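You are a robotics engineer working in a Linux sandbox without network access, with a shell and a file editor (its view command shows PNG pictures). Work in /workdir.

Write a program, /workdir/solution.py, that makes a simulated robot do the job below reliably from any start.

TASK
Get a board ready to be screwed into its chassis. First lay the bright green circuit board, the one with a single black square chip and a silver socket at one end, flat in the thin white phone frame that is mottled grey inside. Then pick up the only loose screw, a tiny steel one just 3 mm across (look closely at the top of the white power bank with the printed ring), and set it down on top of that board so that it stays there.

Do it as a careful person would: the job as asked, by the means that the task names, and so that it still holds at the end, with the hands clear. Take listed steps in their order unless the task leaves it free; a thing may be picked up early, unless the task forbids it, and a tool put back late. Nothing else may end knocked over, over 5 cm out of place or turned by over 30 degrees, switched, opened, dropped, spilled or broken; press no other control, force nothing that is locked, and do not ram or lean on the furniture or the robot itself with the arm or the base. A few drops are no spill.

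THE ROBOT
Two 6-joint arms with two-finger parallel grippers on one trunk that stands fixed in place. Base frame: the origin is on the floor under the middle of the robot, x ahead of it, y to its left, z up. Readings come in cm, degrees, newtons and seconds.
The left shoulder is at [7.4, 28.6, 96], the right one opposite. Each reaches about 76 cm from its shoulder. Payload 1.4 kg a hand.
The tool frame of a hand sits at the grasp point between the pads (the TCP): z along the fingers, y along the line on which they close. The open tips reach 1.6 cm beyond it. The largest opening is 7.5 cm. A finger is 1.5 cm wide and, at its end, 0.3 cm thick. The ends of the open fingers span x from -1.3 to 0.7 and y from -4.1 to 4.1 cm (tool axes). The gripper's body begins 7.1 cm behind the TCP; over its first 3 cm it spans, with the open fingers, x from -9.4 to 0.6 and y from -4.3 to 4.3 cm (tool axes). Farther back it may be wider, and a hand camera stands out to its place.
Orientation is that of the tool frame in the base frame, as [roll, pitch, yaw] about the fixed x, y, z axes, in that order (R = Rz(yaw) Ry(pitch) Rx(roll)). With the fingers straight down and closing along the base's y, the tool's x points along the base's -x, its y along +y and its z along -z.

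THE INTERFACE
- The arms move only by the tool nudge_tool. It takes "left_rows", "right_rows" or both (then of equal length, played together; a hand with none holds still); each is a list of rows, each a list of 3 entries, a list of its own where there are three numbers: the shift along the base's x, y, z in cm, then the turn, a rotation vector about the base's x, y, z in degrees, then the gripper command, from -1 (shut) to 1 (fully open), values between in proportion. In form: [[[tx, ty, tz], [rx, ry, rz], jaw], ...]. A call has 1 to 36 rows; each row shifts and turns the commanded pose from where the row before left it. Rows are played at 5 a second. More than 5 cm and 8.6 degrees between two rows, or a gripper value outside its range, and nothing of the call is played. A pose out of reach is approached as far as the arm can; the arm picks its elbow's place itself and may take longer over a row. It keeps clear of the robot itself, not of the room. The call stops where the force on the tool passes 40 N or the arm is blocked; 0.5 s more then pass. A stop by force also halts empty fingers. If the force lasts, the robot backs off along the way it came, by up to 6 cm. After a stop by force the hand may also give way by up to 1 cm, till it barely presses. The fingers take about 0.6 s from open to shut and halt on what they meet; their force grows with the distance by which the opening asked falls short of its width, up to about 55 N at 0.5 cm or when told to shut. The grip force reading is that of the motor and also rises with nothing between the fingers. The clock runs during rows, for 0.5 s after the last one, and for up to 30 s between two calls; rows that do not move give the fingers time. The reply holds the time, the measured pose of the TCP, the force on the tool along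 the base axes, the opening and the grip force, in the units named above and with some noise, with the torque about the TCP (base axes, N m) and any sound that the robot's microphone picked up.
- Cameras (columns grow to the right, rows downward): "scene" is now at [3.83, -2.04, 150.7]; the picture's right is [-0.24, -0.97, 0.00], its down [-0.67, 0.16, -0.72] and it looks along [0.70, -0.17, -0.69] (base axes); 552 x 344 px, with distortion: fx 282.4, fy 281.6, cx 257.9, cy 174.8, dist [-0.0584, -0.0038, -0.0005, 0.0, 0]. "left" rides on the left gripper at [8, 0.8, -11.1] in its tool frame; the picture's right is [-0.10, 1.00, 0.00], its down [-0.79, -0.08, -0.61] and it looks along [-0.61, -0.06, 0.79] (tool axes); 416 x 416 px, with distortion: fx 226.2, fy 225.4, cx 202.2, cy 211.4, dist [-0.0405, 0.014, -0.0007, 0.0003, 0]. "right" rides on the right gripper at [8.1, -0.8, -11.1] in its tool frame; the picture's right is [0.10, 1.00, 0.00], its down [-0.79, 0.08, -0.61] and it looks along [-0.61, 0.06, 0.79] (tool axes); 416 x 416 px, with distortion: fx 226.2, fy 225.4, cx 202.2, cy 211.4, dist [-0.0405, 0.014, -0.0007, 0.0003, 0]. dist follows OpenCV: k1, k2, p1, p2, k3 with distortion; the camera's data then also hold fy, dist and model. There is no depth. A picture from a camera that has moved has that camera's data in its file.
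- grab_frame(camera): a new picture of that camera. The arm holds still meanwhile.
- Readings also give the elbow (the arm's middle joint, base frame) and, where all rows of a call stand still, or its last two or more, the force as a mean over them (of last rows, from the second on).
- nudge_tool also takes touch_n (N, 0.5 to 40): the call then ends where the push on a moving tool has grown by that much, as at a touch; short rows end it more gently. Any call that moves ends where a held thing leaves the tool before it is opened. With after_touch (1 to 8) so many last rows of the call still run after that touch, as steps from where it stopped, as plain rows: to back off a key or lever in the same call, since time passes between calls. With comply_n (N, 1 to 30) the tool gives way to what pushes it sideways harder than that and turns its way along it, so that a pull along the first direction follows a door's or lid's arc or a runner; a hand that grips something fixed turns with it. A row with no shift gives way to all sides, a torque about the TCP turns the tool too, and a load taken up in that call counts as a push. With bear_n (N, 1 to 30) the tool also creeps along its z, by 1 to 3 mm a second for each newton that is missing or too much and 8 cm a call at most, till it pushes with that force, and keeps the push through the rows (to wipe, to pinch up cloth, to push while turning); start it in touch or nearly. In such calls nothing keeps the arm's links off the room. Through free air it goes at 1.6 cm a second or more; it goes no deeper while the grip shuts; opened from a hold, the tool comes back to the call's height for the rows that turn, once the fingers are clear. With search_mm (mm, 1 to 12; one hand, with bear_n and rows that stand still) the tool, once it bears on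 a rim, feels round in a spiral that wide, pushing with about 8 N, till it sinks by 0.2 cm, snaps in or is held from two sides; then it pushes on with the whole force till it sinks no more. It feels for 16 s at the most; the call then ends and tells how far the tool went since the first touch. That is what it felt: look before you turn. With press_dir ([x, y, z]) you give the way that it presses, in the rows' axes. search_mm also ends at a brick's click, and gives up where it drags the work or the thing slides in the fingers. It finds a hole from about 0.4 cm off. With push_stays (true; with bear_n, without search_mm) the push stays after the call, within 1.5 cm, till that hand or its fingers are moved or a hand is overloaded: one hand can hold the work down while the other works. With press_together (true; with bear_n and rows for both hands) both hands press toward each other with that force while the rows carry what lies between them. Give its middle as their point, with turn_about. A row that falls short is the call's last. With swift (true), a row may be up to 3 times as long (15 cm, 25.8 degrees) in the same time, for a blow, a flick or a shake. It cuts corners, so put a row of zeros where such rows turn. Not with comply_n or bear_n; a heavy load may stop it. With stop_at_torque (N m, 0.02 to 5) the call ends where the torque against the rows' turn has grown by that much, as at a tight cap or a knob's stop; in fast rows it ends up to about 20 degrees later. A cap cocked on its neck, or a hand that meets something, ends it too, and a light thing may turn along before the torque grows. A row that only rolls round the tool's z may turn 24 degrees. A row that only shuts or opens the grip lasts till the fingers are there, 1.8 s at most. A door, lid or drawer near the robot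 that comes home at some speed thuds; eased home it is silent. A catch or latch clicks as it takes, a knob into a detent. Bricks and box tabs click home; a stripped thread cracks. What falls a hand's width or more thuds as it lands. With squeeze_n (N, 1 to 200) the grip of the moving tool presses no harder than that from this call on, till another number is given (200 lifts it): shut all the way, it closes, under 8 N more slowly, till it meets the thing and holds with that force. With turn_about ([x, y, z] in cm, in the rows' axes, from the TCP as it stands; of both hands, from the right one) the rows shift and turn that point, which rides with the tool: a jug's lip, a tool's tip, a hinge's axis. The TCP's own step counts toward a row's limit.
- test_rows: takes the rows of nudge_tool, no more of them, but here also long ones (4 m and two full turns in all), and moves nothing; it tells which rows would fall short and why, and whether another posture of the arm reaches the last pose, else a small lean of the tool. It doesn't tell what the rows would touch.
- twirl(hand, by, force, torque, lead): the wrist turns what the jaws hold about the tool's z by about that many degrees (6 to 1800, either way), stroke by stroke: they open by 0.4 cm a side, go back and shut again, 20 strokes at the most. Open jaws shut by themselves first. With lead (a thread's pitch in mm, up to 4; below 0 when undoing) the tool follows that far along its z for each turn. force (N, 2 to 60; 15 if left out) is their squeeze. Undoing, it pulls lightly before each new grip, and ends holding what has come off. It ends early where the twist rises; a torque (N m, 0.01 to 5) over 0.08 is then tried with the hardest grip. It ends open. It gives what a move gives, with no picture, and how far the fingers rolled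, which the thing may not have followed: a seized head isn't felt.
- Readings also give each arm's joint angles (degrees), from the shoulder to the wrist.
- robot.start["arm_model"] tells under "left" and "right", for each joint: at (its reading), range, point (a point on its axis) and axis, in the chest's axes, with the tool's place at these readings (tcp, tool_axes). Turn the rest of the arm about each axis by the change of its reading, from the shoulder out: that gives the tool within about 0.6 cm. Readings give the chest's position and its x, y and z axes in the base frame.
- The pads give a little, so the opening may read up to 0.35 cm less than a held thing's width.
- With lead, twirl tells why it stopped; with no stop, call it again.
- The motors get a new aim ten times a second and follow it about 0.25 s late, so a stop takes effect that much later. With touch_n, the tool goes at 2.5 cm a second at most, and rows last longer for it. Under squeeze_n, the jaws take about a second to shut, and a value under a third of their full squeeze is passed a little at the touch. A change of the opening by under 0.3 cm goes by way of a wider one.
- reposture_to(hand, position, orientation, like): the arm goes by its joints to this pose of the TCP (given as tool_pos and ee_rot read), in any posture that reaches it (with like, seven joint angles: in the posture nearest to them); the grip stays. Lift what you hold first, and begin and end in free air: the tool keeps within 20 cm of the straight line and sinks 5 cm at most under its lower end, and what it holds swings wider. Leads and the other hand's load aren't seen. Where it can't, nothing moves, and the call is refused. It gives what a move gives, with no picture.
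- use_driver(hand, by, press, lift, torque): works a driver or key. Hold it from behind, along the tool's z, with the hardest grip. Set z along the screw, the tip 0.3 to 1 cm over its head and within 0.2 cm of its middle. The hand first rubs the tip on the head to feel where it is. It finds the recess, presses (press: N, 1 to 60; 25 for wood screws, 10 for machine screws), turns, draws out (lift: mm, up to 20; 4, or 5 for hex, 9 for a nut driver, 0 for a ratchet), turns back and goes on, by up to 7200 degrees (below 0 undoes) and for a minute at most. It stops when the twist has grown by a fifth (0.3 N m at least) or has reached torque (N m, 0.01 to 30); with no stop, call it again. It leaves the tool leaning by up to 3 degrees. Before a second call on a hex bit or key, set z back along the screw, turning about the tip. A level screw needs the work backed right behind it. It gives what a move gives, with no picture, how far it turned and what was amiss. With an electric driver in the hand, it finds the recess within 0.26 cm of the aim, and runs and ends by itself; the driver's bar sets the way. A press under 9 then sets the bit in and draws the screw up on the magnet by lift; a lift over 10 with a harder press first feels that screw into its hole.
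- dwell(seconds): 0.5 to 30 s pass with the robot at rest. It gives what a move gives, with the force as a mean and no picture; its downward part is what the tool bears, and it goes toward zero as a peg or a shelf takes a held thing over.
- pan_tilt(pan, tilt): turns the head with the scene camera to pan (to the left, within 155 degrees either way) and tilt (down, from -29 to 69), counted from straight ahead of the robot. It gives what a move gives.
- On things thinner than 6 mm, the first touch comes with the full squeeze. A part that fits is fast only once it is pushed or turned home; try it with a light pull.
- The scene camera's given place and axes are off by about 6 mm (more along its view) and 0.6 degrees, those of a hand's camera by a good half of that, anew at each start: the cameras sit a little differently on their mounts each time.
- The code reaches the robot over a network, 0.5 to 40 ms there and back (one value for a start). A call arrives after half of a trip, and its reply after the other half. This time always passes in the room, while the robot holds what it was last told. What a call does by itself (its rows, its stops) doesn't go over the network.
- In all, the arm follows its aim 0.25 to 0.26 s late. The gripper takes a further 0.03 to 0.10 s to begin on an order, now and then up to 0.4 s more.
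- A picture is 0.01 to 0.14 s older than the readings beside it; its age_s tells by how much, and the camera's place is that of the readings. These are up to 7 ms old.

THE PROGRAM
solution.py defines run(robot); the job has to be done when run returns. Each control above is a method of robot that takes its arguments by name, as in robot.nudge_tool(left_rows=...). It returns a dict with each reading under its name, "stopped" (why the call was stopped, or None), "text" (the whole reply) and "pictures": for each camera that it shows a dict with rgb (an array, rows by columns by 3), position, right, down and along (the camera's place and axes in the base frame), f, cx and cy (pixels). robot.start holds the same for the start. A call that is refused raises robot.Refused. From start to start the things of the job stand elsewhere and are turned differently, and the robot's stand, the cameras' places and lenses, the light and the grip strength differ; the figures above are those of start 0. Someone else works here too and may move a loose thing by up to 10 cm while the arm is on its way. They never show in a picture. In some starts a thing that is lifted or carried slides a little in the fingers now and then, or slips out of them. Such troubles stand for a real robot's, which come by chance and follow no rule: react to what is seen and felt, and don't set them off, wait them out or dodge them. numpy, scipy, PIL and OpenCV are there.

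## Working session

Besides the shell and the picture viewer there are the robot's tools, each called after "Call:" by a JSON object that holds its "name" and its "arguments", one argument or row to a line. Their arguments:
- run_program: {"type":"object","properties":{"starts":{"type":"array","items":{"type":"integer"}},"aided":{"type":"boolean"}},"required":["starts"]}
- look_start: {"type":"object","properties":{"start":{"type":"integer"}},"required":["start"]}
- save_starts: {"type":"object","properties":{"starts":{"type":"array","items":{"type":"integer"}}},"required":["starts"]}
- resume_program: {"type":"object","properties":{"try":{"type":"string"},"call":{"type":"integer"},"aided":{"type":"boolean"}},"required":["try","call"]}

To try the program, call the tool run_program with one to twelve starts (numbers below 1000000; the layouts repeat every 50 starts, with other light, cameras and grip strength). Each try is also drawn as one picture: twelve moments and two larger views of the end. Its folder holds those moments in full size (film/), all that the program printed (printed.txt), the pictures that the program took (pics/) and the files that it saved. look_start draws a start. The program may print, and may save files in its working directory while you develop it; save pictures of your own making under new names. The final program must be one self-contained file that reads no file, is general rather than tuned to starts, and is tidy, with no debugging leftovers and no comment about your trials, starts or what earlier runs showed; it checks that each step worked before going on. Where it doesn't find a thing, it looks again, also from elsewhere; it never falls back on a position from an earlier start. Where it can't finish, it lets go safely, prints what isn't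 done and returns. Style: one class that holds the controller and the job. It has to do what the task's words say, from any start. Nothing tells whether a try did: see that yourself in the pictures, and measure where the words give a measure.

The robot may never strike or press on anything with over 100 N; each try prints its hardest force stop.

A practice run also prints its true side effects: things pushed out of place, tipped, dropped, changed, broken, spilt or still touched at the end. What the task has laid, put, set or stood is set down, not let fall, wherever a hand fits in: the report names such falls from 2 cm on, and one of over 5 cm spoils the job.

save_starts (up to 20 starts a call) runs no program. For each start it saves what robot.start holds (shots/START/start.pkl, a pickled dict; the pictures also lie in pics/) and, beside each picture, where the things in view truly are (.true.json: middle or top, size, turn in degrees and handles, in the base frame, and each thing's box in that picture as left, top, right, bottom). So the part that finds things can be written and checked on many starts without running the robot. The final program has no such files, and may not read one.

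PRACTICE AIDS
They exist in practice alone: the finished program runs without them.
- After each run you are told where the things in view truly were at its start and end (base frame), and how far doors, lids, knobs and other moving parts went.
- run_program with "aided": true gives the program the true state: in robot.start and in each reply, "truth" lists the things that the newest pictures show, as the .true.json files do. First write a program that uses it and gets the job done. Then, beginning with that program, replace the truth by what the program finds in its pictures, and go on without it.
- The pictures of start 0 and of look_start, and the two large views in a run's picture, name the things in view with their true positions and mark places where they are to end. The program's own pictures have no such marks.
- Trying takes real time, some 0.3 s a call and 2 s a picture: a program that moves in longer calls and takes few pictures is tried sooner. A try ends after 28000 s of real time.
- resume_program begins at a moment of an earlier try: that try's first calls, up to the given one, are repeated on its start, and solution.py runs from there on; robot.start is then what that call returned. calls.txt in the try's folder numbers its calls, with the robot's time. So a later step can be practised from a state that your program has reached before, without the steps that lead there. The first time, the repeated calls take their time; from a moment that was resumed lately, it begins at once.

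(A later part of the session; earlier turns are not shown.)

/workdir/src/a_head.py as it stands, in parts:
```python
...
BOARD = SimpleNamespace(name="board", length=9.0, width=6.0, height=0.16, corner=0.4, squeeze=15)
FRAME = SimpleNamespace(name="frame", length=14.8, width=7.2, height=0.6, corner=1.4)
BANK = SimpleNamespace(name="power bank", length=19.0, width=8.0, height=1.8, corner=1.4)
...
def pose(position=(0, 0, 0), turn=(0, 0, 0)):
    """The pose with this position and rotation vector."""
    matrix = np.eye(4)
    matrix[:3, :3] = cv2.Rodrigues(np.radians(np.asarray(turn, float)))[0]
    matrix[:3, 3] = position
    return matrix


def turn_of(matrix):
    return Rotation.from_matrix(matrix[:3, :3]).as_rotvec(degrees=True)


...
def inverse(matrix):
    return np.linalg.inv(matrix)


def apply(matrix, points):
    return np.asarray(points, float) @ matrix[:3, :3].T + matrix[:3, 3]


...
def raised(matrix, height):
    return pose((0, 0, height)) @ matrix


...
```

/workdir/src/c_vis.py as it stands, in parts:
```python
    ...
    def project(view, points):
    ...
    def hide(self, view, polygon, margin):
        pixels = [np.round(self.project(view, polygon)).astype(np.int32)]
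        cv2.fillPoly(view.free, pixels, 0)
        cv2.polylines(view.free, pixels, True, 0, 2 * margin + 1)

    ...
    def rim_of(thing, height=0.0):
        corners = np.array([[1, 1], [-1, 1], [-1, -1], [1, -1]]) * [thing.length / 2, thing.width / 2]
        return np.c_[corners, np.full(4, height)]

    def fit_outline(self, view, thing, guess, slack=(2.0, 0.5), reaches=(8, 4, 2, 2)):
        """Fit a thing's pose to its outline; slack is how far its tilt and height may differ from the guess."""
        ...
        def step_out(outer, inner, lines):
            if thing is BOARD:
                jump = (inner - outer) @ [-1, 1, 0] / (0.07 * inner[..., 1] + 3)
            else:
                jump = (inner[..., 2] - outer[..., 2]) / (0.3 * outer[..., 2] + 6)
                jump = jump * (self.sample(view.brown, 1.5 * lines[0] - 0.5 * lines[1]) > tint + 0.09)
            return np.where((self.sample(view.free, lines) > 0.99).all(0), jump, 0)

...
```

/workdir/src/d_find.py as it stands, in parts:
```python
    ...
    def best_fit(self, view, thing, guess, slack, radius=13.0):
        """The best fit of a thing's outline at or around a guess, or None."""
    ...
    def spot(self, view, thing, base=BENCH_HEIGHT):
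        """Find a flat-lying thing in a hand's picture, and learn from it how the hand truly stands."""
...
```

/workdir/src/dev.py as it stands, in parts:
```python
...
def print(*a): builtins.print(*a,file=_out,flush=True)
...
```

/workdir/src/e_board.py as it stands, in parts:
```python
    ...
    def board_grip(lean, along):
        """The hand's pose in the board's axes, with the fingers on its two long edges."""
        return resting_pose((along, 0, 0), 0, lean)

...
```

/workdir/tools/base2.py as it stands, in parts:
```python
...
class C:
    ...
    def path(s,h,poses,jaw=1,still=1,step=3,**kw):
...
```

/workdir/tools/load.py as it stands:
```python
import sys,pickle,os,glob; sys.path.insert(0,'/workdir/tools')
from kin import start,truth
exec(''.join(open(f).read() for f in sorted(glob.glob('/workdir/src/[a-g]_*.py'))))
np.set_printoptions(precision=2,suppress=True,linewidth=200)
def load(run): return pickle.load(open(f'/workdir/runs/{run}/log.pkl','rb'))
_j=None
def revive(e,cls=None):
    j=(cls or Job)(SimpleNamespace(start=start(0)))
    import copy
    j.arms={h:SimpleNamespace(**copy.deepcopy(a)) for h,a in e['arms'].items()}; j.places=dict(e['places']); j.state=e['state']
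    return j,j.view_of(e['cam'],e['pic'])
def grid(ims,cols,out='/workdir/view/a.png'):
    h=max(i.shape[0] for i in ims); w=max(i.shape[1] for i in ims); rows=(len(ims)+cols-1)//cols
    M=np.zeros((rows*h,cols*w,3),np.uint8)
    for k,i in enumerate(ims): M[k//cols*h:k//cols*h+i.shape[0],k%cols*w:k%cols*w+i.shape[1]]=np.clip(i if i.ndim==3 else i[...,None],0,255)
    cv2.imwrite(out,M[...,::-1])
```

Call:
{"name": "run_program", "arguments": {
  "starts": [0,1,7,10],
  "aided": true
}}

```text
start 0: the program ran to its end; ended at 136 s after 69 calls; force stops 0; side effects: none; picture: runs/016_start0/film.png
truly, at the start (base frame, cm): charging board middle [44.2, -21.7, 76.3], turned -178.0 degrees; white phone frame middle [68.2, -15.0, 76.3], turned 47.0 degrees; wireless power bank middle [52.9, 10.0, 76.9], turned 0.0 degrees; power bank button middle [55.4, 1.9, 77.9], slid to -0.0 (shut 0.0, open 0.2)
truly, at the end (base frame, cm): charging board middle [44.9, -21.8, 76.3], turned -179.0 degrees; white phone frame middle [68.2, -15.0, 76.3], turned 47.0 degrees; wireless power bank middle [52.9, 10.0, 76.9], turned 0.0 degrees
truly, parts that move: power bank button slides from 0 (shut) to 2 (open) mm: -0 at the start, -0 to -0 on the way, -0 at the end; hot plate dial turns from -50 (shut) to 50 (open) degrees: -50 at the start, -50 to -50 on the way, -50 at the end; charger lid turns from 0 (shut) to 105 (open) degrees: -0 at the start, -0 to -0 on the way, -0 at the end; charger power button slides from 0 (shut) to 2 (open) mm: -0 at the start, -0 to -0 on the way, -0 at the end; hot plate power button slides from 0 (shut) to 2 (open) mm: -0 at the start, -0 to -0 on the way, -0 at the end

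start 1: the program ran to its end; ended at 64 s after 25 calls; force stops 0; side effects: none; picture: runs/016_start1/film.png
truly, at the start (base frame, cm): charging board middle [37.3, -7.1, 76.3], turned -167.0 degrees; white phone frame middle [53.7, -0.2, 76.3], turned -36.0 degrees; power bank button middle [45.4, 11.9, 77.9], slid to -0.0 (shut 0.0, open 0.2); wireless power bank middle [42.9, 20.0, 76.9], turned 0.0 degrees; red opened phone middle [63.5, 12.0, 76.4], turned -90.0 degrees; gold back cover middle [78.0, 20.5, 76.3], turned -4.0 degrees
truly, at the end (base frame, cm): charging board middle [41.5, -15.7, 76.3], turned -168.0 degrees; white phone frame middle [53.7, -0.2, 76.3], turned -36.0 degrees; wireless power bank middle [42.9, 20.0, 76.9], turned 0.0 degrees
truly, parts that move: power bank button slides from 0 (shut) to 2 (open) mm: -0 at the start, -0 to -0 on the way, -0 at the end; hot plate dial turns from -50 (shut) to 50 (open) degrees: -50 at the start, -50 to -50 on the way, -50 at the end; charger power button slides from 0 (shut) to 2 (open) mm: -0 at the start, -0 to -0 on the way, -0 at the end; charger lid turns from 0 (shut) to 105 (open) degrees: -0 at the start, -0 to -0 on the way, -0 at the end; hot plate power button slides from 0 (shut) to 2 (open) mm: -0 at the start, -0 to -0 on the way, -0 at the end

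start 7: the program ran to its end; ended at 75 s after 39 calls; force stops 0; side effects: none; picture: runs/016_start7/film.png
truly, at the start (base frame, cm): charging board middle [58.9, -24.5, 76.3], turned 177.0 degrees; white phone frame middle [67.5, -8.5, 76.3], turned 86.0 degrees; wireless power bank middle [52.9, 15.0, 76.9], turned 0.0 degrees; power bank button middle [55.4, 6.9, 77.9], slid to -0.0 (shut 0.0, open 0.2)
truly, at the end (base frame, cm): charging board middle [67.8, -8.6, 76.9], turned -94.0 degrees; white phone frame middle [67.4, -8.5, 76.3], turned 86.0 degrees; wireless power bank middle [52.9, 15.0, 76.9], turned 0.0 degrees
truly, parts that move: power bank button slides from 0 (shut) to 2 (open) mm: -0 at the start, -0 to -0 on the way, -0 at the end; hot plate dial turns from -50 (shut) to 50 (open) degrees: -50 at the start, -50 to -50 on the way, -50 at the end; hot plate power button slides from 0 (shut) to 2 (open) mm: -0 at the start, -0 to -0 on the way, -0 at the end; charger lid turns from 0 (shut) to 105 (open) degrees: -0 at the start, -0 to -0 on the way, -0 at the end; charger power button slides from 0 (shut) to 2 (open) mm: -0 at the start, -0 to -0 on the way, -0 at the end

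start 10: the program ran to its end; ended at 82 s after 42 calls; force stops 0; side effects: none; picture: runs/016_start10/film.png
truly, at the start (base frame, cm): charging board middle [42.5, -17.8, 76.3], turned 171.0 degrees; white phone frame middle [69.4, -8.6, 76.3], turned -107.0 degrees; wireless power bank middle [52.9, 15.0, 76.9], turned 0.0 degrees; power bank button middle [55.4, 6.9, 77.9], slid to -0.0 (shut 0.0, open 0.2)
truly, at the end (base frame, cm): charging board middle [70.0, -8.1, 76.9], turned -106.0 degrees; white phone frame middle [69.4, -8.6, 76.3], turned -107.0 degrees; wireless power bank middle [52.9, 15.0, 76.9], turned 0.0 degrees
truly, parts that move: power bank button slides from 0 (shut) to 2 (open) mm: -0 at the start, -0 to -0 on the way, -0 at the end; hot plate dial turns from -50 (shut) to 50 (open) degrees: -50 at the start, -50 to -50 on the way, -50 at the end; charger lid turns from 0 (shut) to 105 (open) degrees: -0 at the start, -0 to -0 on the way, -0 at the end; hot plate power button slides from 0 (shut) to 2 (open) mm: -0 at the start, -0 to -0 on the way, -0 at the end; charger power button slides from 0 (shut) to 2 (open) mm: -0 at the start, -0 to -0 on the way, -0 at the end
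```

```bash
cd /workdir; for s in 0 1 7 10; do echo == $s; tail -n +5 runs/016_start$s/out.txt | cut -c1-210; done
```

```text
== 0
  look#0 scene t=21 board[44.2, -21.7, 76.3]/-178.0/0
survey {'power bank': (array([53.35,  9.95, 76.  ]), 91), 'frame': (array([ 68.75, -15.25,  76.  ]), 48), 'board': (array([ 44.7, -21.8,  76. ]), 2)}
plan right 0 [-2.5   0.    0.35] lean 36
  look#1 right t=30 board[44.2, -21.7, 76.3]/-178.0/0
    spot frame [ 68.62 -14.23  76.  ] 47.3 err [ 0.03  2.19  0.   -0.75] q [13.1 59.1 46.2 40.1 89.9 -0.3]
plan right 0 [-2.5   0.    0.35] lean 36
  look#2 right t=36 board[44.2, -21.7, 76.3]/-178.0/0
    spot board [ 44.36 -21.25  76.  ] 2.3 err [-0.51  1.64  0.   -0.7 ] q [ 15.4   7.1 134.1   2.1  98.2  10.2]
  look#3 right t=38 board[44.2, -21.7, 76.3]/-178.0/0
    spot board [ 44.34 -21.18  76.  ] 2.3 err [-0.58  1.64  0.   -0.67] q [ 16.1  14.2 139.4 -15.9  98.2  11.1]
    landed miss [-0.04 -0.05 -0.2 ] [ 0.1  0.6 -0.2] r true [ 41.8  -21.33  76.15] lag [0.2  0.04 0.45] [ 0.2 -0.6 -0. ] F [-2.7, -1.1, 5.3] op 7.44 0.0  45.9
  look#4 right t=46 board[44.2, -21.7, 76.3]/-178.0/0
    jaw 0.0 r true [ 41.88 -21.22  76.17] lag [0.28 0.15 0.46] [ 0.3 -0.8  0.1] F [-1.79, -0.56, 3.02] op 5.92 12.5  48.3
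  look#5 right t=50 board[45.6, -21.2, 78.9]/-178.0/4
    seat (0, [0, 0, 0]) grip [-2.34 -0.    0.43] [  0.41 -43.63   0.44]
  look#6 right t=55 board[69.4, -14.1, 80.3]/-133.0/2
    spot frame [ 68.44 -14.81  76.  ] 47.4 err [-0.63  2.45  0.   -0.92] q [  7.6  62.1  55.4  21.5  63.9 -31.5]
    seat (0, [0, 0, 0]) grip [-2.66 -0.    0.48] [  0.5  -43.73   0.31]
  look#7 right t=56 board[68.5, -15.1, 78.5]/-133.0/1
lay_board: the board is no longer in the hand
    landed miss [0.46 0.03 0.05] [ 0.1 -0.7 -0.3] r true [ 42.33 -21.19  76.22] lag [0.24 0.08 0.46] [ 0.1 -0.7 -0.1] F [-2.4, -2.0, 2.1] op 5.92 12.9  67.6
    jaw 6.9 r true [ 42.38 -21.24  76.23] lag [0.28 0.03 0.47] [ 0.2 -0.8 -0.1] F [-1.15, -0.17, 2.11] op 6.91 0.2  68.9
    jaw 7.5 r true [ 26.94 -41.87  92.71] lag [-0.06  0.13 -0.29] [ 0.1  0.8 -0.4] F [1.11, 0.48, -1.2] op 7.5 0.0  78.0
  look#8 scene t=79 board[44.6, -21.7, 76.3]/-179.0/0
survey {'power bank': (array([53.35,  9.95, 76.  ]), 91), 'frame': (array([ 68.75, -15.25,  76.  ]), 48), 'board': (array([ 45.05, -21.8 ,  76.  ]), 1)}
plan right 0 [-2.5   0.    0.35] lean 36
  look#9 right t=87 board[44.6, -21.7, 76.3]/-179.0/0
    spot frame [ 68.62 -14.24  76.  ] 47.3 err [ 0.02  2.16  0.   -0.73] q [13.  55.2 52.1 36.5 89.6 -0.2]
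plan right 0 [-2.5   0.    0.35] lean 36
  look#10 right t=93 board[44.6, -21.7, 76.3]/-179.0/0
    spot board [ 44.83 -21.19  76.  ] 1.5 err [-0.38  1.57  0.   -0.71] q [ 14.9   7.7 133.1   3.   97.8  11.5]
  look#11 right t=95 board[44.6, -21.7, 76.3]/-179.0/0
    spot board [ 44.8  -21.16  76.  ] 1.5 err [-0.61  1.61  0.   -0.67] q [ 16.2  15.  138.  -15.1  98.6  11.9]
    landed miss [-0.18 -0.07 -0.19] [0.1 0.5 0.1] r true [ 42.12 -21.29  76.16] lag [0.24 0.03 0.43] [ 0.2 -0.6 -0. ] F [-1.5, -1.4, 3.3] op 7.5 0.0  102.9
  look#12 right t=103 board[44.6, -21.7, 76.3]/-179.0/0
    jaw 0.0 r true [ 42.16 -21.31  76.17] lag [0.28 0.01 0.44] [ 0.2 -0.7 -0.1] F [0.6, 0.34, 2.41] op 5.92 11.1  105.1
  look#13 right t=107 board[46.1, -21.2, 79.4]/-179.0/5
    seat (0, [0, 0, 0]) grip [-2.55 -0.01  0.31] [  0.69 -35.65  -0.1 ]
  look#14 right t=112 board[69.3, -14.2, 80.4]/-133.0/3
    spot frame [ 68.6  -14.76  76.  ] 47.4 err [-0.74  2.46  0.   -0.87] q [  9.   70.6  34.8  40.3  69.2 -32.6]
    seat (0, [0, 0, 0]) grip [-2.77  0.02  0.36] [ -0.62 -36.01   0.1 ]
  look#15 right t=114 board[68.2, -15.0, 77.3]/-133.0/1
lay_board: the right hand's camera doesn't find the frame
False
    landed miss [ 0.26 -0.04  0.02] [ 0.1 -0.4 -0.3] r true [ 42.42 -21.35  76.19] lag [0.25 0.05 0.43] [ 0.3 -0.7 -0. ] F [-1.7, 0.5, 2.7] op 5.92 10.4  126.2
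    jaw 6.9 r true [ 42.5  -21.38  76.2 ] lag [0.33 0.02 0.44] [ 0.3 -0.8 -0. ] F [-0.56, 0.36, 2.47] op 6.94 0.0  127.5
    jaw 7.5 r true [ 26.92 -41.83  92.8 ] lag [-0.08  0.17 -0.2 ] [-0.   0.6 -0.1] F [1.56, 0.37, -1.3] op 7.5 0.2  136.4
== 1
  look#0 scene t=22 board[37.3, -7.1, 76.3]/-167.0/0
survey {'power bank': (array([43.2 , 20.45, 76.  ]), 90), 'frame': (array([54.05, -0.2 , 76.  ]), 144), 'board': (array([37.35, -6.75, 76.  ]), 12)}
plan left 0 [0.   0.   0.24] lean 24
  look#1 left t=28 board[37.3, -7.1, 76.3]/-167.0/0
    spot frame [53.83 -1.53 76.  ] 144.4 err [ 2.29  3.06  0.   -1.22] q [32.  56.4 45.6 55.4 89.9 -0.3]
plan left 0 [0.   0.   0.19] lean 18
  look#2 left t=33 board[37.3, -7.1, 76.3]/-167.0/0
    spot board [36.87 -8.75 76.  ] 12.5 err [ 4.26  3.04  0.   -0.92] q [ 51.4  44.   71.8  52.9 106.8  61.9]
  look#3 left t=34 board[40.4, -13.5, 76.3]/-168.0/0
    spot board [ 39.64 -14.67  76.  ] 12.1 err [ 3.94  2.92  0.   -0.99] q [ 52.8  46.9  74.8  41.5 106.4  64.1]
  look#4 left t=37 board[41.5, -15.7, 76.3]/-168.0/0
    spot board [ 41.07 -17.67  76.  ] 12.3 err [ 4.2   2.8   0.   -1.12] q [ 54.3  67.3  36.4  59.9 106.6  65.1]
lay_board: the left hand can't reach its goal
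  look#5 scene t=46 board[41.5, -15.7, 76.3]/-168.0/0
survey {'power bank': (array([43.2 , 20.45, 76.  ]), 90), 'frame': (array([54.05, -0.2 , 76.  ]), 144), 'board': (array([ 41.55, -15.5 ,  76.  ]), 12)}
plan left 0 [0.  0.  0.3] lean 30
  look#6 left t=53 board[41.5, -15.7, 76.3]/-168.0/0
    spot frame [53.8  -1.47 76.  ] 144.5 err [ 2.23  3.09  0.   -1.32] q [31.8 50.  55.9 48.2 89.5 -0.2]
plan left 0 [0.  0.  0.3] lean 30
  look#7 left t=57 board[41.5, -15.7, 76.3]/-168.0/0
    spot board [ 41.   -17.55  76.  ] 12.4 err [ 4.34  2.23  0.   -1.52] q [ 56.7  65.   35.   55.3 117.4  65.5]
lay_board: the left hand can't reach its goal
False
== 7
  look#0 scene t=20 board[58.9, -24.5, 76.3]/177.0/0
survey {'power bank': (array([53.35, 15.55, 76.  ]), 90), 'frame': (array([67.7, -7.9, 76. ]), 87), 'board': (array([ 59.05, -23.9 ,  76.  ]), 176)}
plan right 180 [0.  0.  0.3] lean 30
  look#1 right t=28 board[58.9, -24.5, 76.3]/177.0/0
    spot frame [67.64 -8.74 76.  ] 84.5 err [-1.15 -2.44  0.    0.24] q [19.5 54.6 56.7 30.6 89.9 -0.5]
plan right 180 [-2.5   0.    0.35] lean 36
  look#2 right t=32 board[58.9, -24.5, 76.3]/177.0/0
    spot board [ 59.09 -24.85  76.  ] -5.9 err [-1.06 -2.08  0.    0.42] q [ 8.4 37.  91.4 19.2 95.8 10.2]
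  look#3 right t=34 board[58.9, -24.5, 76.3]/177.0/0
    spot board [ 59.15 -24.78  76.  ] -5.7 err [-1.46 -2.15  0.    0.53] q [ 7.7 40.2 96.4  6.1 96.5 11.4]
    landed miss [ 0.01  0.05 -0.02] [-0.  -0.2  0.1] r true [ 56.67 -24.48  76.34] lag [0.23 0.02 0.54] [ 0.1 -0.6 -0.1] F [-0.7, -0.1, 3.7] op 7.44 0.0  41.4
  look#4 right t=41 board[58.9, -24.5, 76.3]/177.0/0
    jaw 0.0 r true [ 56.76 -24.49  76.35] lag [0.32 0.01 0.56] [ 0.1 -0.9 -0. ] F [-0.36, 0.15, 1.8] op 5.9 13.2  43.7
  look#5 right t=46 board[59.8, -24.3, 79.0]/177.0/3
    seat (21, [0, 0, -21]) grip [-2.12  0.02  0.35] [  0.16 -37.14   0.2 ]
  look#6 right t=50 board[68.1, -8.9, 81.6]/-94.0/25
    spot frame [67.61 -8.52 76.  ] 84.9 err [-1.53 -3.31  0.    0.38] q [ 11.9  71.2  35.6  40.6  59.6 -70. ]
    seat (21, [0, 0, -21]) grip [-2.64  0.03  0.5 ] [ -0.91 -36.33  -0.14]
  look#7 right t=51 board[67.8, -9.0, 80.8]/-94.0/24
    spot frame [67.57 -8.53 76.  ] 84.9 err [-1.69 -3.33  0.    0.38] q [ 11.9  70.7  37.9  39.4  59.8 -70. ]
    seat (21, [0, 0, -21]) grip [-2.68  0.02  0.51] [ -0.7  -36.23  -0.04]
    landed miss [0.47 0.19 0.04] [ 0.5 -1.4  0.2] r true [ 67.41 -10.97  78.18] lag [0.49 0.17 0.76] [ 0.6 -1.4  0.1] F [7.9, 1.6, 0.5] op 5.9 12.8  60.1
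    jaw 6.9 r true [ 67.62 -10.88  78.36] lag [0.71 0.26 0.94] [ 0.9 -1.9  0.2] F [0.56, 0.23, 1.49] op 6.91 0.1  61.5
    jaw 7.5 r true [ 68.42 -10.73  80.95] lag [-0.25 -0.07 -1.12] [-0.1  1.   0.1] F [8.18, 1.73, -1.37] op 7.49 0.1  65.1
  look#8 right t=69 board[67.8, -8.6, 76.9]/-94.0/0
    spot frame [67.58 -8.74 76.  ] 84.4 err [-1.11 -2.33  0.    0.15] q [18.2 59.5 50.2 35.8 87.   0.4]
True
== 10
  look#0 scene t=22 board[42.5, -17.8, 76.3]/171.0/0
survey {'power bank': (array([53.7 , 16.25, 76.  ]), 90), 'frame': (array([70.15, -7.9 , 76.  ]), 73), 'board': (array([ 42.6 , -17.25,  76.  ]), 171)}
plan right 180 [-2.5   0.    0.35] lean 36
  look#1 right t=30 board[42.5, -17.8, 76.3]/171.0/0
    spot frame [69.45 -8.06 76.  ] 75.5 err [-0.3   2.48  0.   -0.92] q [19.  55.8 57.4 24.8 90.  -0.2]
plan right 180 [-2.5   0.    0.35] lean 36
  look#2 right t=37 board[42.5, -17.8, 76.3]/171.0/0
    spot board [ 42.42 -17.17  76.  ] -6.3 err [-0.46  0.75  0.   -0.62] q [ 28.1   8.4 131.8   7.7 111.2  30.9]
  look#3 right t=38 board[42.5, -17.8, 76.3]/171.0/0
    spot board [ 42.5  -17.39  76.  ] -6.5 err [-0.24  0.79  0.   -0.59] q [ 27.5  15.  136.7  -9.2 109.3  28.6]
    landed miss [-0.25  0.05 -0.16] [-0.3  0.7  0.2] r true [ 39.77 -17.05  76.19] lag [0.19 0.16 0.46] [ 0.2 -0.5  0. ] F [-2.6, -1.4, 2.7] op 7.45 0.1  46.3
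  look#4 right t=46 board[42.5, -17.8, 76.3]/171.0/0
    jaw 0.0 r true [ 39.84 -16.97  76.18] lag [0.26 0.24 0.45] [ 0.5 -0.5  0.2] F [-0.9, -0.55, 2.68] op 5.92 12.0  48.5
  look#5 right t=50 board[44.1, -17.0, 79.3]/172.0/4
    seat (15, [0, 0, -15]) grip [-2.59  0.03  0.43] [ -1.06 -41.18  -0.49]
  look#6 right t=56 board[69.8, -8.0, 81.0]/-108.0/17
    spot frame [69.77 -7.96 76.  ] 75.5 err [-1.08  3.63  0.   -1.2 ] q [ 12.5  69.1  40.2  31.1  61.2 -59. ]
    seat (15, [0, 0, -15]) grip [-2.98 -0.07  0.52] [ -0.76 -41.88   0.9 ]
  look#7 right t=57 board[69.7, -8.4, 80.5]/-106.0/17
    spot frame [69.8  -7.91 76.  ] 75.4 err [-1.2   3.63  0.   -1.2 ] q [ 11.8  69.4  40.9  30.4  59.5 -60.4]
    seat (15, [0, 0, -15]) grip [-2.73 -0.12  0.43] [ -0.31 -42.3    1.19]
    landed miss [ 0.46  0.33 -0.15] [ 0.5 -0.7  0.3] r true [ 69.47 -10.21  77.68] lag [0.31 0.05 0.78] [ 0.2 -0.7  0.1] F [-9.2, -2.0, 1.6] op 5.92 12.2  66.3
    jaw 6.9 r true [ 69.64 -10.11  77.97] lag [0.48 0.15 1.07] [ 0.3 -1.1  0.1] F [-9.93, -1.75, 1.46] op 6.9 0.1  67.6
    jaw 7.5 r true [70.31 -9.98 80.51] lag [-0.28 -0.07 -1.17] [-0.2  1.2  0. ] F [-3.29, -0.58, -1.16] op 7.51 0.1  71.1
  look#8 right t=74 board[70.0, -8.1, 76.9]/-106.0/0
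    spot frame [69.49 -8.   76.  ] 75.4 err [-0.3   2.42  0.   -1.09] q [19.  58.7 50.9 29.5 89.7 -0.3]
lay_board: the board doesn't lie flat within the frame
  look#9 scene t=82 board[70.0, -8.1, 76.9]/-106.0/0
survey {'power bank': (array([53.7 , 16.25, 76.  ]), 90), 'frame': (array([70.15, -7.9 , 76.  ]), 73), 'board': (array([70.95, -7.45, 76.  ]), 74)}
lay_board: no grip both picks the board up and reaches the frame
False
```

```bash
cd /workdir; cat > /tmp/f.py <<'E'
exec(open('/workdir/tools/load.py').read())
ims=[]
def show(j,v,fs,tag):
    im=cv2.resize(v.rgb,None,fx=3,fy=3,interpolation=cv2.INTER_CUBIC)
    c=np.array([208,170.])
    for f,col in zip(fs,((255,0,255),(0,255,255))):
      if f:
        print(tag,'su %.2f seen %.2f st %.1f'%(f.support,f.seen,f.strain),f.sides,f.pose[:3,3],turn_of(f.pose))
        for e in f.edges: cv2.circle(im,tuple(np.round(e*3+1).astype(int)),1,col,-1)
        c=j.project(v,f.pose[:3,3])
      else: print(tag,None)
    x,y=np.clip(c*3-[270,180],0,None).astype(int); ims.append(im[y:y+360,x:x+540])
for run,i,g in (('016_start0',6,(43.6,-2.5)),('016_start0',7,(43.6,-2.5)),('016_start0',14,(36,-2.6)),('016_start0',15,(36,-2.6)),('016_start10',7,(42,-2.7))):
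    L=load(run); j,v=revive(L[i]); G=j.board_grip(*g)
    f=j.fit_outline(v,BOARD,v.hand@inverse(G),(6,.4),(24,14,8,5,3,2))
    if f: j.hide(v, apply(f.pose, j.rim_of(BOARD)), 3)
    f2=j.fit_outline(v,FRAME,j.places['frame'],(1.5,.5),(5,3,2,2))
    show(j,v,[f,f2],(run,i))
L=load('016_start10'); j,v=revive(L[8]); print(j.spot(v,FRAME)[:3,3]); last=j.places['board']
f=j.best_fit(v,BOARD,raised(last,76.6-last[2,3]),(4,.5)); f2=j.best_fit(v,FRAME,j.places['frame'],(1.5,.5)); show(j,v,[f,f2],8)
print(apply(inverse(j.places['frame']),apply(f.pose,j.rim_of(BOARD))))
grid(ims,2)
E
python3 /tmp/f.py
```

```text
('016_start0', 6) su 0.77 seen 0.56 st 0.2 [13 12  9 20] [ 69.84 -13.73  80.1 ] [-1.29 -2.82 47.25]
('016_start0', 6) su 0.79 seen 0.56 st 0.4 [21 10 23  0] [ 68.62 -14.57  76.19] [ 0.36 -0.56 47.42]
('016_start0', 7) su 0.63 seen 0.46 st 0.1 [13  9  9 13] [ 68.94 -14.7   78.24] [-0.43 -0.46 47.59]
('016_start0', 7) su 0.57 seen 0.26 st 0.1 [10  5 10  0] [ 68.49 -14.79  76.07] [-0.15 -0.02 47.41]
('016_start0', 14) su 0.83 seen 0.61 st 0.1 [13 16  9 21] [ 69.85 -13.79  80.12] [-0.34 -2.17 47.12]
('016_start0', 14) su 1.00 seen 0.58 st 0.4 [16 24 16  0] [ 68.88 -14.41  76.16] [ 0.03 -0.74 47.39]
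('016_start0', 15) su 0.93 seen 0.69 st 0.0 [14 19  9 24] [ 68.71 -14.62  76.97] [-0.68  0.   47.24]
('016_start0', 15) su 0.75 seen 0.25 st 0.2 [ 4 16  4  0] [ 68.77 -14.43  76.08] [-0.13 -0.26 48.21]
('016_start10', 7) su 0.78 seen 0.56 st 0.1 [11 15 10 18] [70.09 -8.06 80.05] [-14.27 -11.22  73.56]
('016_start10', 7) su 1.00 seen 0.59 st 0.1 [12 24 21  0] [69.8  -7.9  76.01] [ 0.1  -0.08 75.37]
[69.49 -8.   76.  ]
8 su 0.95 seen 0.95 st 0.6 [24 19 24 24] [70.44 -7.45 76.31] [ 0.26 -0.32 76.85]
8 su 0.82 seen 0.82 st 0.0 [24 24  7 24] [69.48 -8.   76.  ] [ 0.01  0.05 75.38]
[[ 5.2   2.33  0.34]
 [-3.8   2.1   0.28]
 [-3.65 -3.9   0.28]
 [ 5.35 -3.67  0.34]]
```

View /workdir/view/a.png

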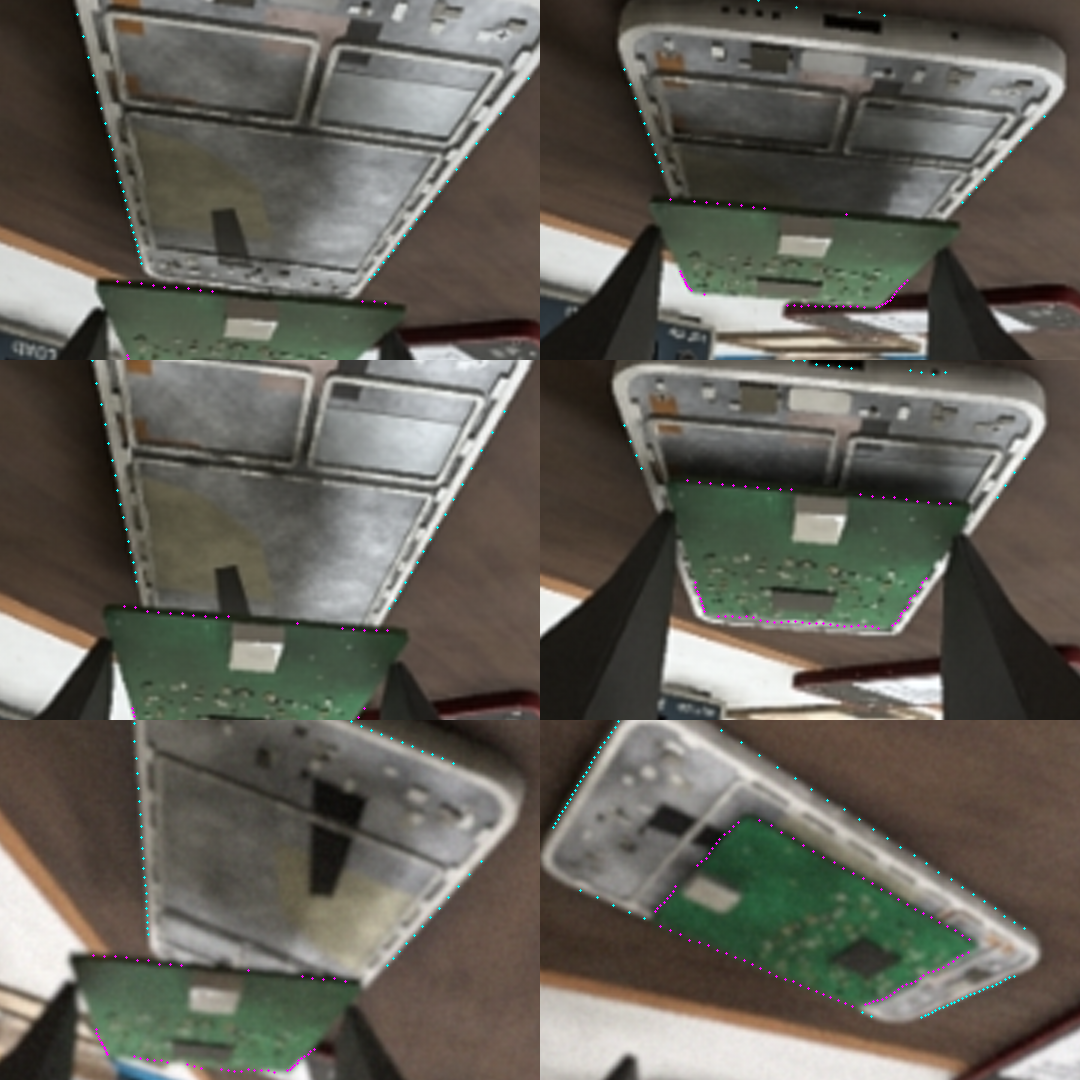

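```bash
cd /workdir; cat > /tmp/f5.py <<'E'
src=''.join(open(f).read() for f in sorted(__import__('glob').glob('/workdir/src/[a-g]_*.py')))
exec(open('/workdir/tools/load.py').read())
old=Job
new=src.replace("jump = (inner[..., 2] - outer[..., 2]) / (0.3 * outer[..., 2] + 6)","jump = (inner - outer) @ [-0.6, 0, 1] / (0.1 * outer[..., 0] + 2)")
ns={}; exec(new,ns)
N={'frame':('white phone frame',0),'power bank':('wireless power bank',90)}
R=[]
for run in sorted(os.listdir('runs')):
    if not os.path.exists(f'runs/{run}/log.pkl') or run<'008' or run[:3] in('009','011'): continue
    L=load(run)
    for i,e in enumerate(L):
        if e['cam']=='scene' or 'arms' not in e: continue
        for h,a in e['arms'].items(): a['errors']=[]
        j,v=revive(e); j2,_=revive(e,ns['Job'])
        for n,(tn,dy) in N.items():
            t=e['truth'].get(tn)
            if not t: continue
            T=pose(t['centre'][:2]+[76],(0,0,t['yaw']+dy))
            if np.linalg.norm(T[:2,3]-v.pivot[:2])>9: continue
            f=j.best_fit(v,FRAME if dy==0 else BANK,T,(4,1.2),5); g=j2.best_fit(v,ns['FRAME'] if dy==0 else ns['BANK'],T,(4,1.2),5)
            s=lambda f:'%.2f/%.2f'%(f.support,f.seen) if f else 'None     '
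            print(run,i,n[:5],s(f),s(g),(g.pose-f.pose)[:3,3] if f and g else '',np.round(turn_of(g.pose@inverse(f.pose)),1) if f and g else '')
E
python3 /tmp/f5.py
```

```text
008_start0 1 power 1.00/1.00 1.00/1.00 [ 0.    0.   -0.01] [-0.  0. -0.]
008_start0 2 power 1.00/1.00 1.00/1.00 [ 0.   -0.   -0.01] [0. 0. 0.]
008_start0 3 power 0.97/0.69 0.97/0.69 [ 0. -0. -0.] [0. 0. 0.]
008_start0 4 power 1.00/0.55 1.00/0.55 [-0.01 -0.07  0.  ] [ 0.2 -0.   0.2]
008_start0 5 power 0.98/0.56 0.98/0.57 [ 0.   -0.02 -0.01] [-0.  -0.1 -0. ]
008_start0 6 power 0.97/0.81 0.99/0.83 [ 0. -0. -0.] [0. 0. 0.]
008_start0 7 power 1.00/0.92 1.00/0.92 [ 0.  0. -0.] [0. 0. 0.]
008_start0 8 power 1.00/0.69 1.00/0.69 [ 0.    0.01 -0.01] [-0. -0. -0.]
008_start0 9 power 1.00/1.00 1.00/1.00 [ 0.    0.   -0.01] [-0.  0. -0.]
008_start3 1 power 1.00/1.00 1.00/1.00 [ 0.    0.   -0.01] [-0.  0. -0.]
008_start3 2 power 0.99/0.99 0.99/0.99 [ 0.   -0.   -0.01] [ 0.   0.1 -0. ]
008_start3 3 power 1.00/0.64 1.00/0.64 [-0.  0. -0.] [-0.  0.  0.]
008_start3 4 power 0.93/0.55 0.93/0.55 [ 0.   -0.03 -0.01] [ 0. -0.  0.]
008_start3 5 power 0.83/0.50 0.83/0.50 [ 0.    0.01 -0.  ] [-0.  0.  0.]
008_start3 6 power 0.87/0.60 0.87/0.60 [0.   0.02 0.  ] [0.  0.2 0. ]
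008_start3 7 power 1.00/0.90 1.00/0.90 [ 0. -0. -0.] [0. 0. 0.]
008_start3 8 power 1.00/0.69 1.00/0.69 [ 0.06  0.11 -0.06] [ 0.  -0.4  0. ]
008_start3 9 power 0.99/0.96 0.99/0.96 [ 0.   -0.   -0.01] [ 0.   0.1 -0. ]
008_start8 1 power 0.99/0.84 0.99/0.84 [ 0. -0. -0.] [-0.   0.1 -0. ]
008_start8 2 power 1.00/1.00 1.00/1.00 [ 0. -0. -0.] [ 0.  0. -0.]
008_start8 3 power None      None       
008_start8 4 power None      None       
008_start8 5 power None      None       
008_start8 6 power 0.75/0.64 0.77/0.65 [ 0.01 -0.01 -0.01] [ 0.  -0.1  0.1]
008_start8 7 power 0.99/0.89 0.99/0.89 [-0. -0. -0.] [ 0.  0. -0.]
008_start8 8 power 1.00/0.66 1.00/0.66 [-0.01 -0.01  0.01] [ 0.  0. -0.]
008_start8 9 power 1.00/1.00 1.00/1.00 [ 0. -0. -0.] [0. 0. 0.]
008_start9 1 power 1.00/1.00 1.00/1.00 [ 0. -0. -0.] [0. 0. 0.]
008_start9 2 power 0.99/0.99 0.99/0.99 [ 0. -0. -0.] [ 0.  0. -0.]
008_start9 3 power 1.00/0.71 1.00/0.71 [ 0.  0. -0.] [-0.  0. -0.]
008_start9 4 power 1.00/0.58 1.00/0.58 [ 0.   -0.01 -0.  ] [0. 0. 0.]
008_start9 5 power 0.98/0.57 1.00/0.58 [ 0.   -0.01 -0.  ] [0. 0. 0.]
008_start9 6 power 0.97/0.67 0.98/0.68 [ 0.   -0.03 -0.01] [-0.  -0.1  0. ]
008_start9 7 power 0.99/0.89 0.99/0.89 [ 0.  0. -0.] [-0.  0. -0.]
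008_start9 8 power 0.99/0.73 1.00/0.74 [ 0. -0. -0.] [-0.  0.  0.]
008_start9 9 power 1.00/1.00 1.00/1.00 [ 0.   -0.   -0.01] [0. 0. 0.]
010_start9 1 power 1.00/1.00 1.00/1.00 [ 0.    0.   -0.01] [-0.  0. -0.]
010_start9 2 power 1.00/1.00 1.00/1.00 [ 0. -0. -0.] [0. 0. 0.]
010_start9 3 power 1.00/0.89 1.00/0.89 [ 0.    0.   -0.01] [-0.  0. -0.]
010_start9 4 power 1.00/0.84 1.00/0.84 [ 0.    0.   -0.01] [-0. -0. -0.]
010_start9 5 power 1.00/0.81 1.00/0.81 [ 0.  0. -0.] [-0.  0.  0.]
010_start9 6 power 1.00/0.81 1.00/0.81 [ 0.  0. -0.] [-0.  0. -0.]
010_start9 7 power 1.00/0.81 1.00/0.82 [ 0.01 -0.05 -0.02] [0.2 0.  0.1]
010_start9 8 power 1.00/0.80 1.00/0.80 [ 0.  0. -0.] [-0.  0. -0.]
010_start9 9 power 1.00/0.80 1.00/0.80 [ 0.  0. -0.] [-0. -0. -0.]
010_start9 10 power 1.00/0.81 1.00/0.81 [ 0.  0. -0.] [-0.  0. -0.]
010_start9 11 power 1.00/0.91 1.00/0.91 [ 0.    0.   -0.01] [-0.  0. -0.]
010_start9 12 power 1.00/0.96 1.00/0.96 [ 0.   -0.   -0.01] [-0.  0. -0.]
010_start9 13 power 1.00/0.89 1.00/0.89 [ 0. -0. -0.] [-0.  0. -0.]
010_start9 14 power 1.00/0.86 1.00/0.86 [ 0. -0. -0.] [-0.  0.  0.]
010_start9 15 power 1.00/0.94 1.00/0.94 [ 0. -0. -0.] [ 0.  0. -0.]
012_start0 1 power 1.00/1.00 1.00/1.00 [ 0.   -0.   -0.01] [0. 0. 0.]
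012_start0 2 power 1.00/1.00 1.00/1.00 [ 0.   -0.   -0.01] [ 0.  0. -0.]
012_start0 3 power 1.00/0.81 1.00/0.81 [ 0.01  0.   -0.01] [0. 0. 0.]
012_start0 4 power 1.00/0.83 1.00/0.83 [ 0.  0. -0.] [-0.  0. -0.]
012_start0 5 power 1.00/0.91 1.00/0.91 [ 0.    0.   -0.01] [ 0. -0. -0.]
012_start0 6 power 1.00/0.88 0.95/0.83 [ 0.01  0.01 -0.01] [ 0. -0.  0.]
012_start0 7 power 1.00/0.86 0.95/0.82 [ 0.01  0.01 -0.01] [ 0. -0.  0.]
012_start0 8 power 1.00/0.88 0.96/0.84 [ 0. -0. -0.] [-0.  0. -0.]
012_start0 9 power 1.00/0.92 0.95/0.88 [ 0.  0. -0.] [ 0. -0.  0.]
012_start0 10 power 1.00/0.97 0.99/0.96 [ 0.01  0.   -0.01] [ 0. -0.  0.]
012_start2 1 power 0.99/0.89 0.99/0.89 [ 0.    0.   -0.01] [-0.  0. -0.]
012_start2 2 power 1.00/1.00 1.00/1.00 [ 0.    0.   -0.01] [-0.  0. -0.]
012_start2 4 power 0.96/0.81 0.96/0.81 [ 0.  0. -0.] [-0.  0. -0.]
012_start2 5 power None      None       
012_start2 6 power None      None       
012_start2 7 power None      None       
012_start2 8 power None      None       
012_start2 9 power None      None       
012_start2 10 power None      None       
012_start2 11 power None      None       
014_start2 6 frame 1.00/1.00 1.00/1.00 [ 0.01 -0.   -0.01] [0. 0. 0.]
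014_start2 7 frame 1.00/1.00 1.00/1.00 [ 0.01 -0.   -0.01] [0.  0.1 0. ]
014_start2 8 frame 1.00/1.00 1.00/1.00 [ 0.  0. -0.] [-0.  0.  0.]
014_start2 9 power None      0.97/0.77  
014_start2 10 power 0.99/0.84 0.99/0.84 [ 0.01  0.01 -0.01] [ 0. -0.  0.]
014_start2 11 power 0.99/0.88 0.99/0.88 [ 0.01  0.01 -0.01] [ 0. -0. -0.]
014_start2 12 power 1.00/1.00 1.00/1.00 [ 0.01  0.   -0.03] [-0.1 -0.1 -0. ]
014_start2 13 power 1.00/0.90 1.00/0.90 [ 0.   -0.01 -0.03] [-0.1 -0.1 -0. ]
014_start2 14 power 1.00/0.98 1.00/0.98 [ 0.   -0.   -0.01] [ 0.  0. -0.]
014_start2 15 power 1.00/1.00 1.00/1.00 [ 0.   -0.   -0.01] [0. 0. 0.]
014_start2 16 frame 1.00/1.00 1.00/1.00 [ 0.01 -0.01 -0.01] [-0. -0.  0.]
014_start2 17 frame 1.00/1.00 1.00/1.00 [ 0.   -0.01 -0.01] [ 0.  0. -0.]
014_start2 18 frame 1.00/1.00 1.00/1.00 [ 0.02  0.01 -0.01] [-0. -0. -0.]
014_start2 19 frame 1.00/1.00 1.00/1.00 [ 0.01 -0.01 -0.01] [ 0. -0.  0.]
014_start4 5 frame 0.98/0.98 1.00/1.00 [ 0.02  0.01 -0.01] [-0.   0.1  0.1]
014_start4 6 frame 1.00/1.00 1.00/1.00 [ 0.01 -0.   -0.01] [-0.1  0.   0. ]
014_start4 7 frame 1.00/1.00 1.00/1.00 [-0.    0.01 -0.  ] [-0.1 -0.  -0. ]
014_start4 8 frame 0.99/0.99 1.00/1.00 [ 0.02  0.01 -0.02] [-0.  0.  0.]
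015_start0 1 frame 0.99/0.99 0.99/0.99 [ 0.02  0.   -0.02] [ 0. -0.  0.]
015_start0 6 frame 0.97/0.97 0.97/0.97 [ 0.02  0.   -0.02] [ 0. -0.  0.]
015_start1 1 frame 0.96/0.96 0.96/0.96 [ 0.01 -0.01 -0.02] [-0.   0.1 -0. ]
015_start1 2 frame 1.00/1.00 0.99/0.99 [ 0.01 -0.01 -0.01] [ 0.1 -0.   0. ]
015_start1 8 frame 1.00/1.00 1.00/1.00 [ 0.01 -0.01 -0.02] [ 0. -0.  0.]
015_start1 9 frame 0.94/0.94 0.95/0.95 [ 0.01 -0.01 -0.01] [ 0.2 -0.1  0. ]
015_start1 15 frame None      None       
015_start7 1 frame 1.00/1.00 1.00/1.00 [-0.05  0.01  0.05] [-0.2  0.3 -0.2]
015_start7 8 frame 1.00/1.00 1.00/1.00 [ 0.    0.01 -0.01] [-0.  0. -0.]
016_start0 1 frame 0.97/0.97 0.98/0.98 [ 0.01  0.   -0.01] [0. 0. 0.]
016_start0 6 frame 0.92/0.92 0.92/0.92 [ 0.  0. -0.] [0. 0. 0.]
016_start0 7 frame None      None       
016_start0 9 frame 0.98/0.98 0.99/0.99 [ 0.02  0.   -0.02] [ 0. -0.  0.]
016_start0 14 frame None      None       
016_start0 15 frame 0.93/0.67 0.94/0.68 [ 0.  0. -0.] [-0.  0.  0.]
016_start1 1 frame 0.92/0.92 0.94/0.94 [ 0.01 -0.01 -0.02] [-0.2  0.1 -0. ]
016_start1 6 frame 0.95/0.95 0.95/0.95 [ 0.02 -0.01 -0.02] [ 0.1 -0.   0. ]
016_start10 1 frame 0.99/0.99 1.00/1.00 [ 0.02  0.01 -0.01] [-0.  0. -0.]
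016_start10 6 frame 0.79/0.75 0.79/0.75 [ 0.    0.   -0.01] [-0.1  0.  -0. ]
016_start10 7 frame None      None       
016_start10 8 frame 0.82/0.82 1.00/1.00 [ 0.1   0.01 -0.08] [-0.  -0.2  0.1]
016_start7 1 frame 1.00/1.00 1.00/1.00 [ 0.    0.01 -0.01] [-0. -0. -0.]
016_start7 6 frame None      None       
016_start7 7 frame None      None       
016_start7 8 frame 0.82/0.82 1.00/1.00 [-0.01  0.01 -0.02] [0.1 0.4 0.1]
```

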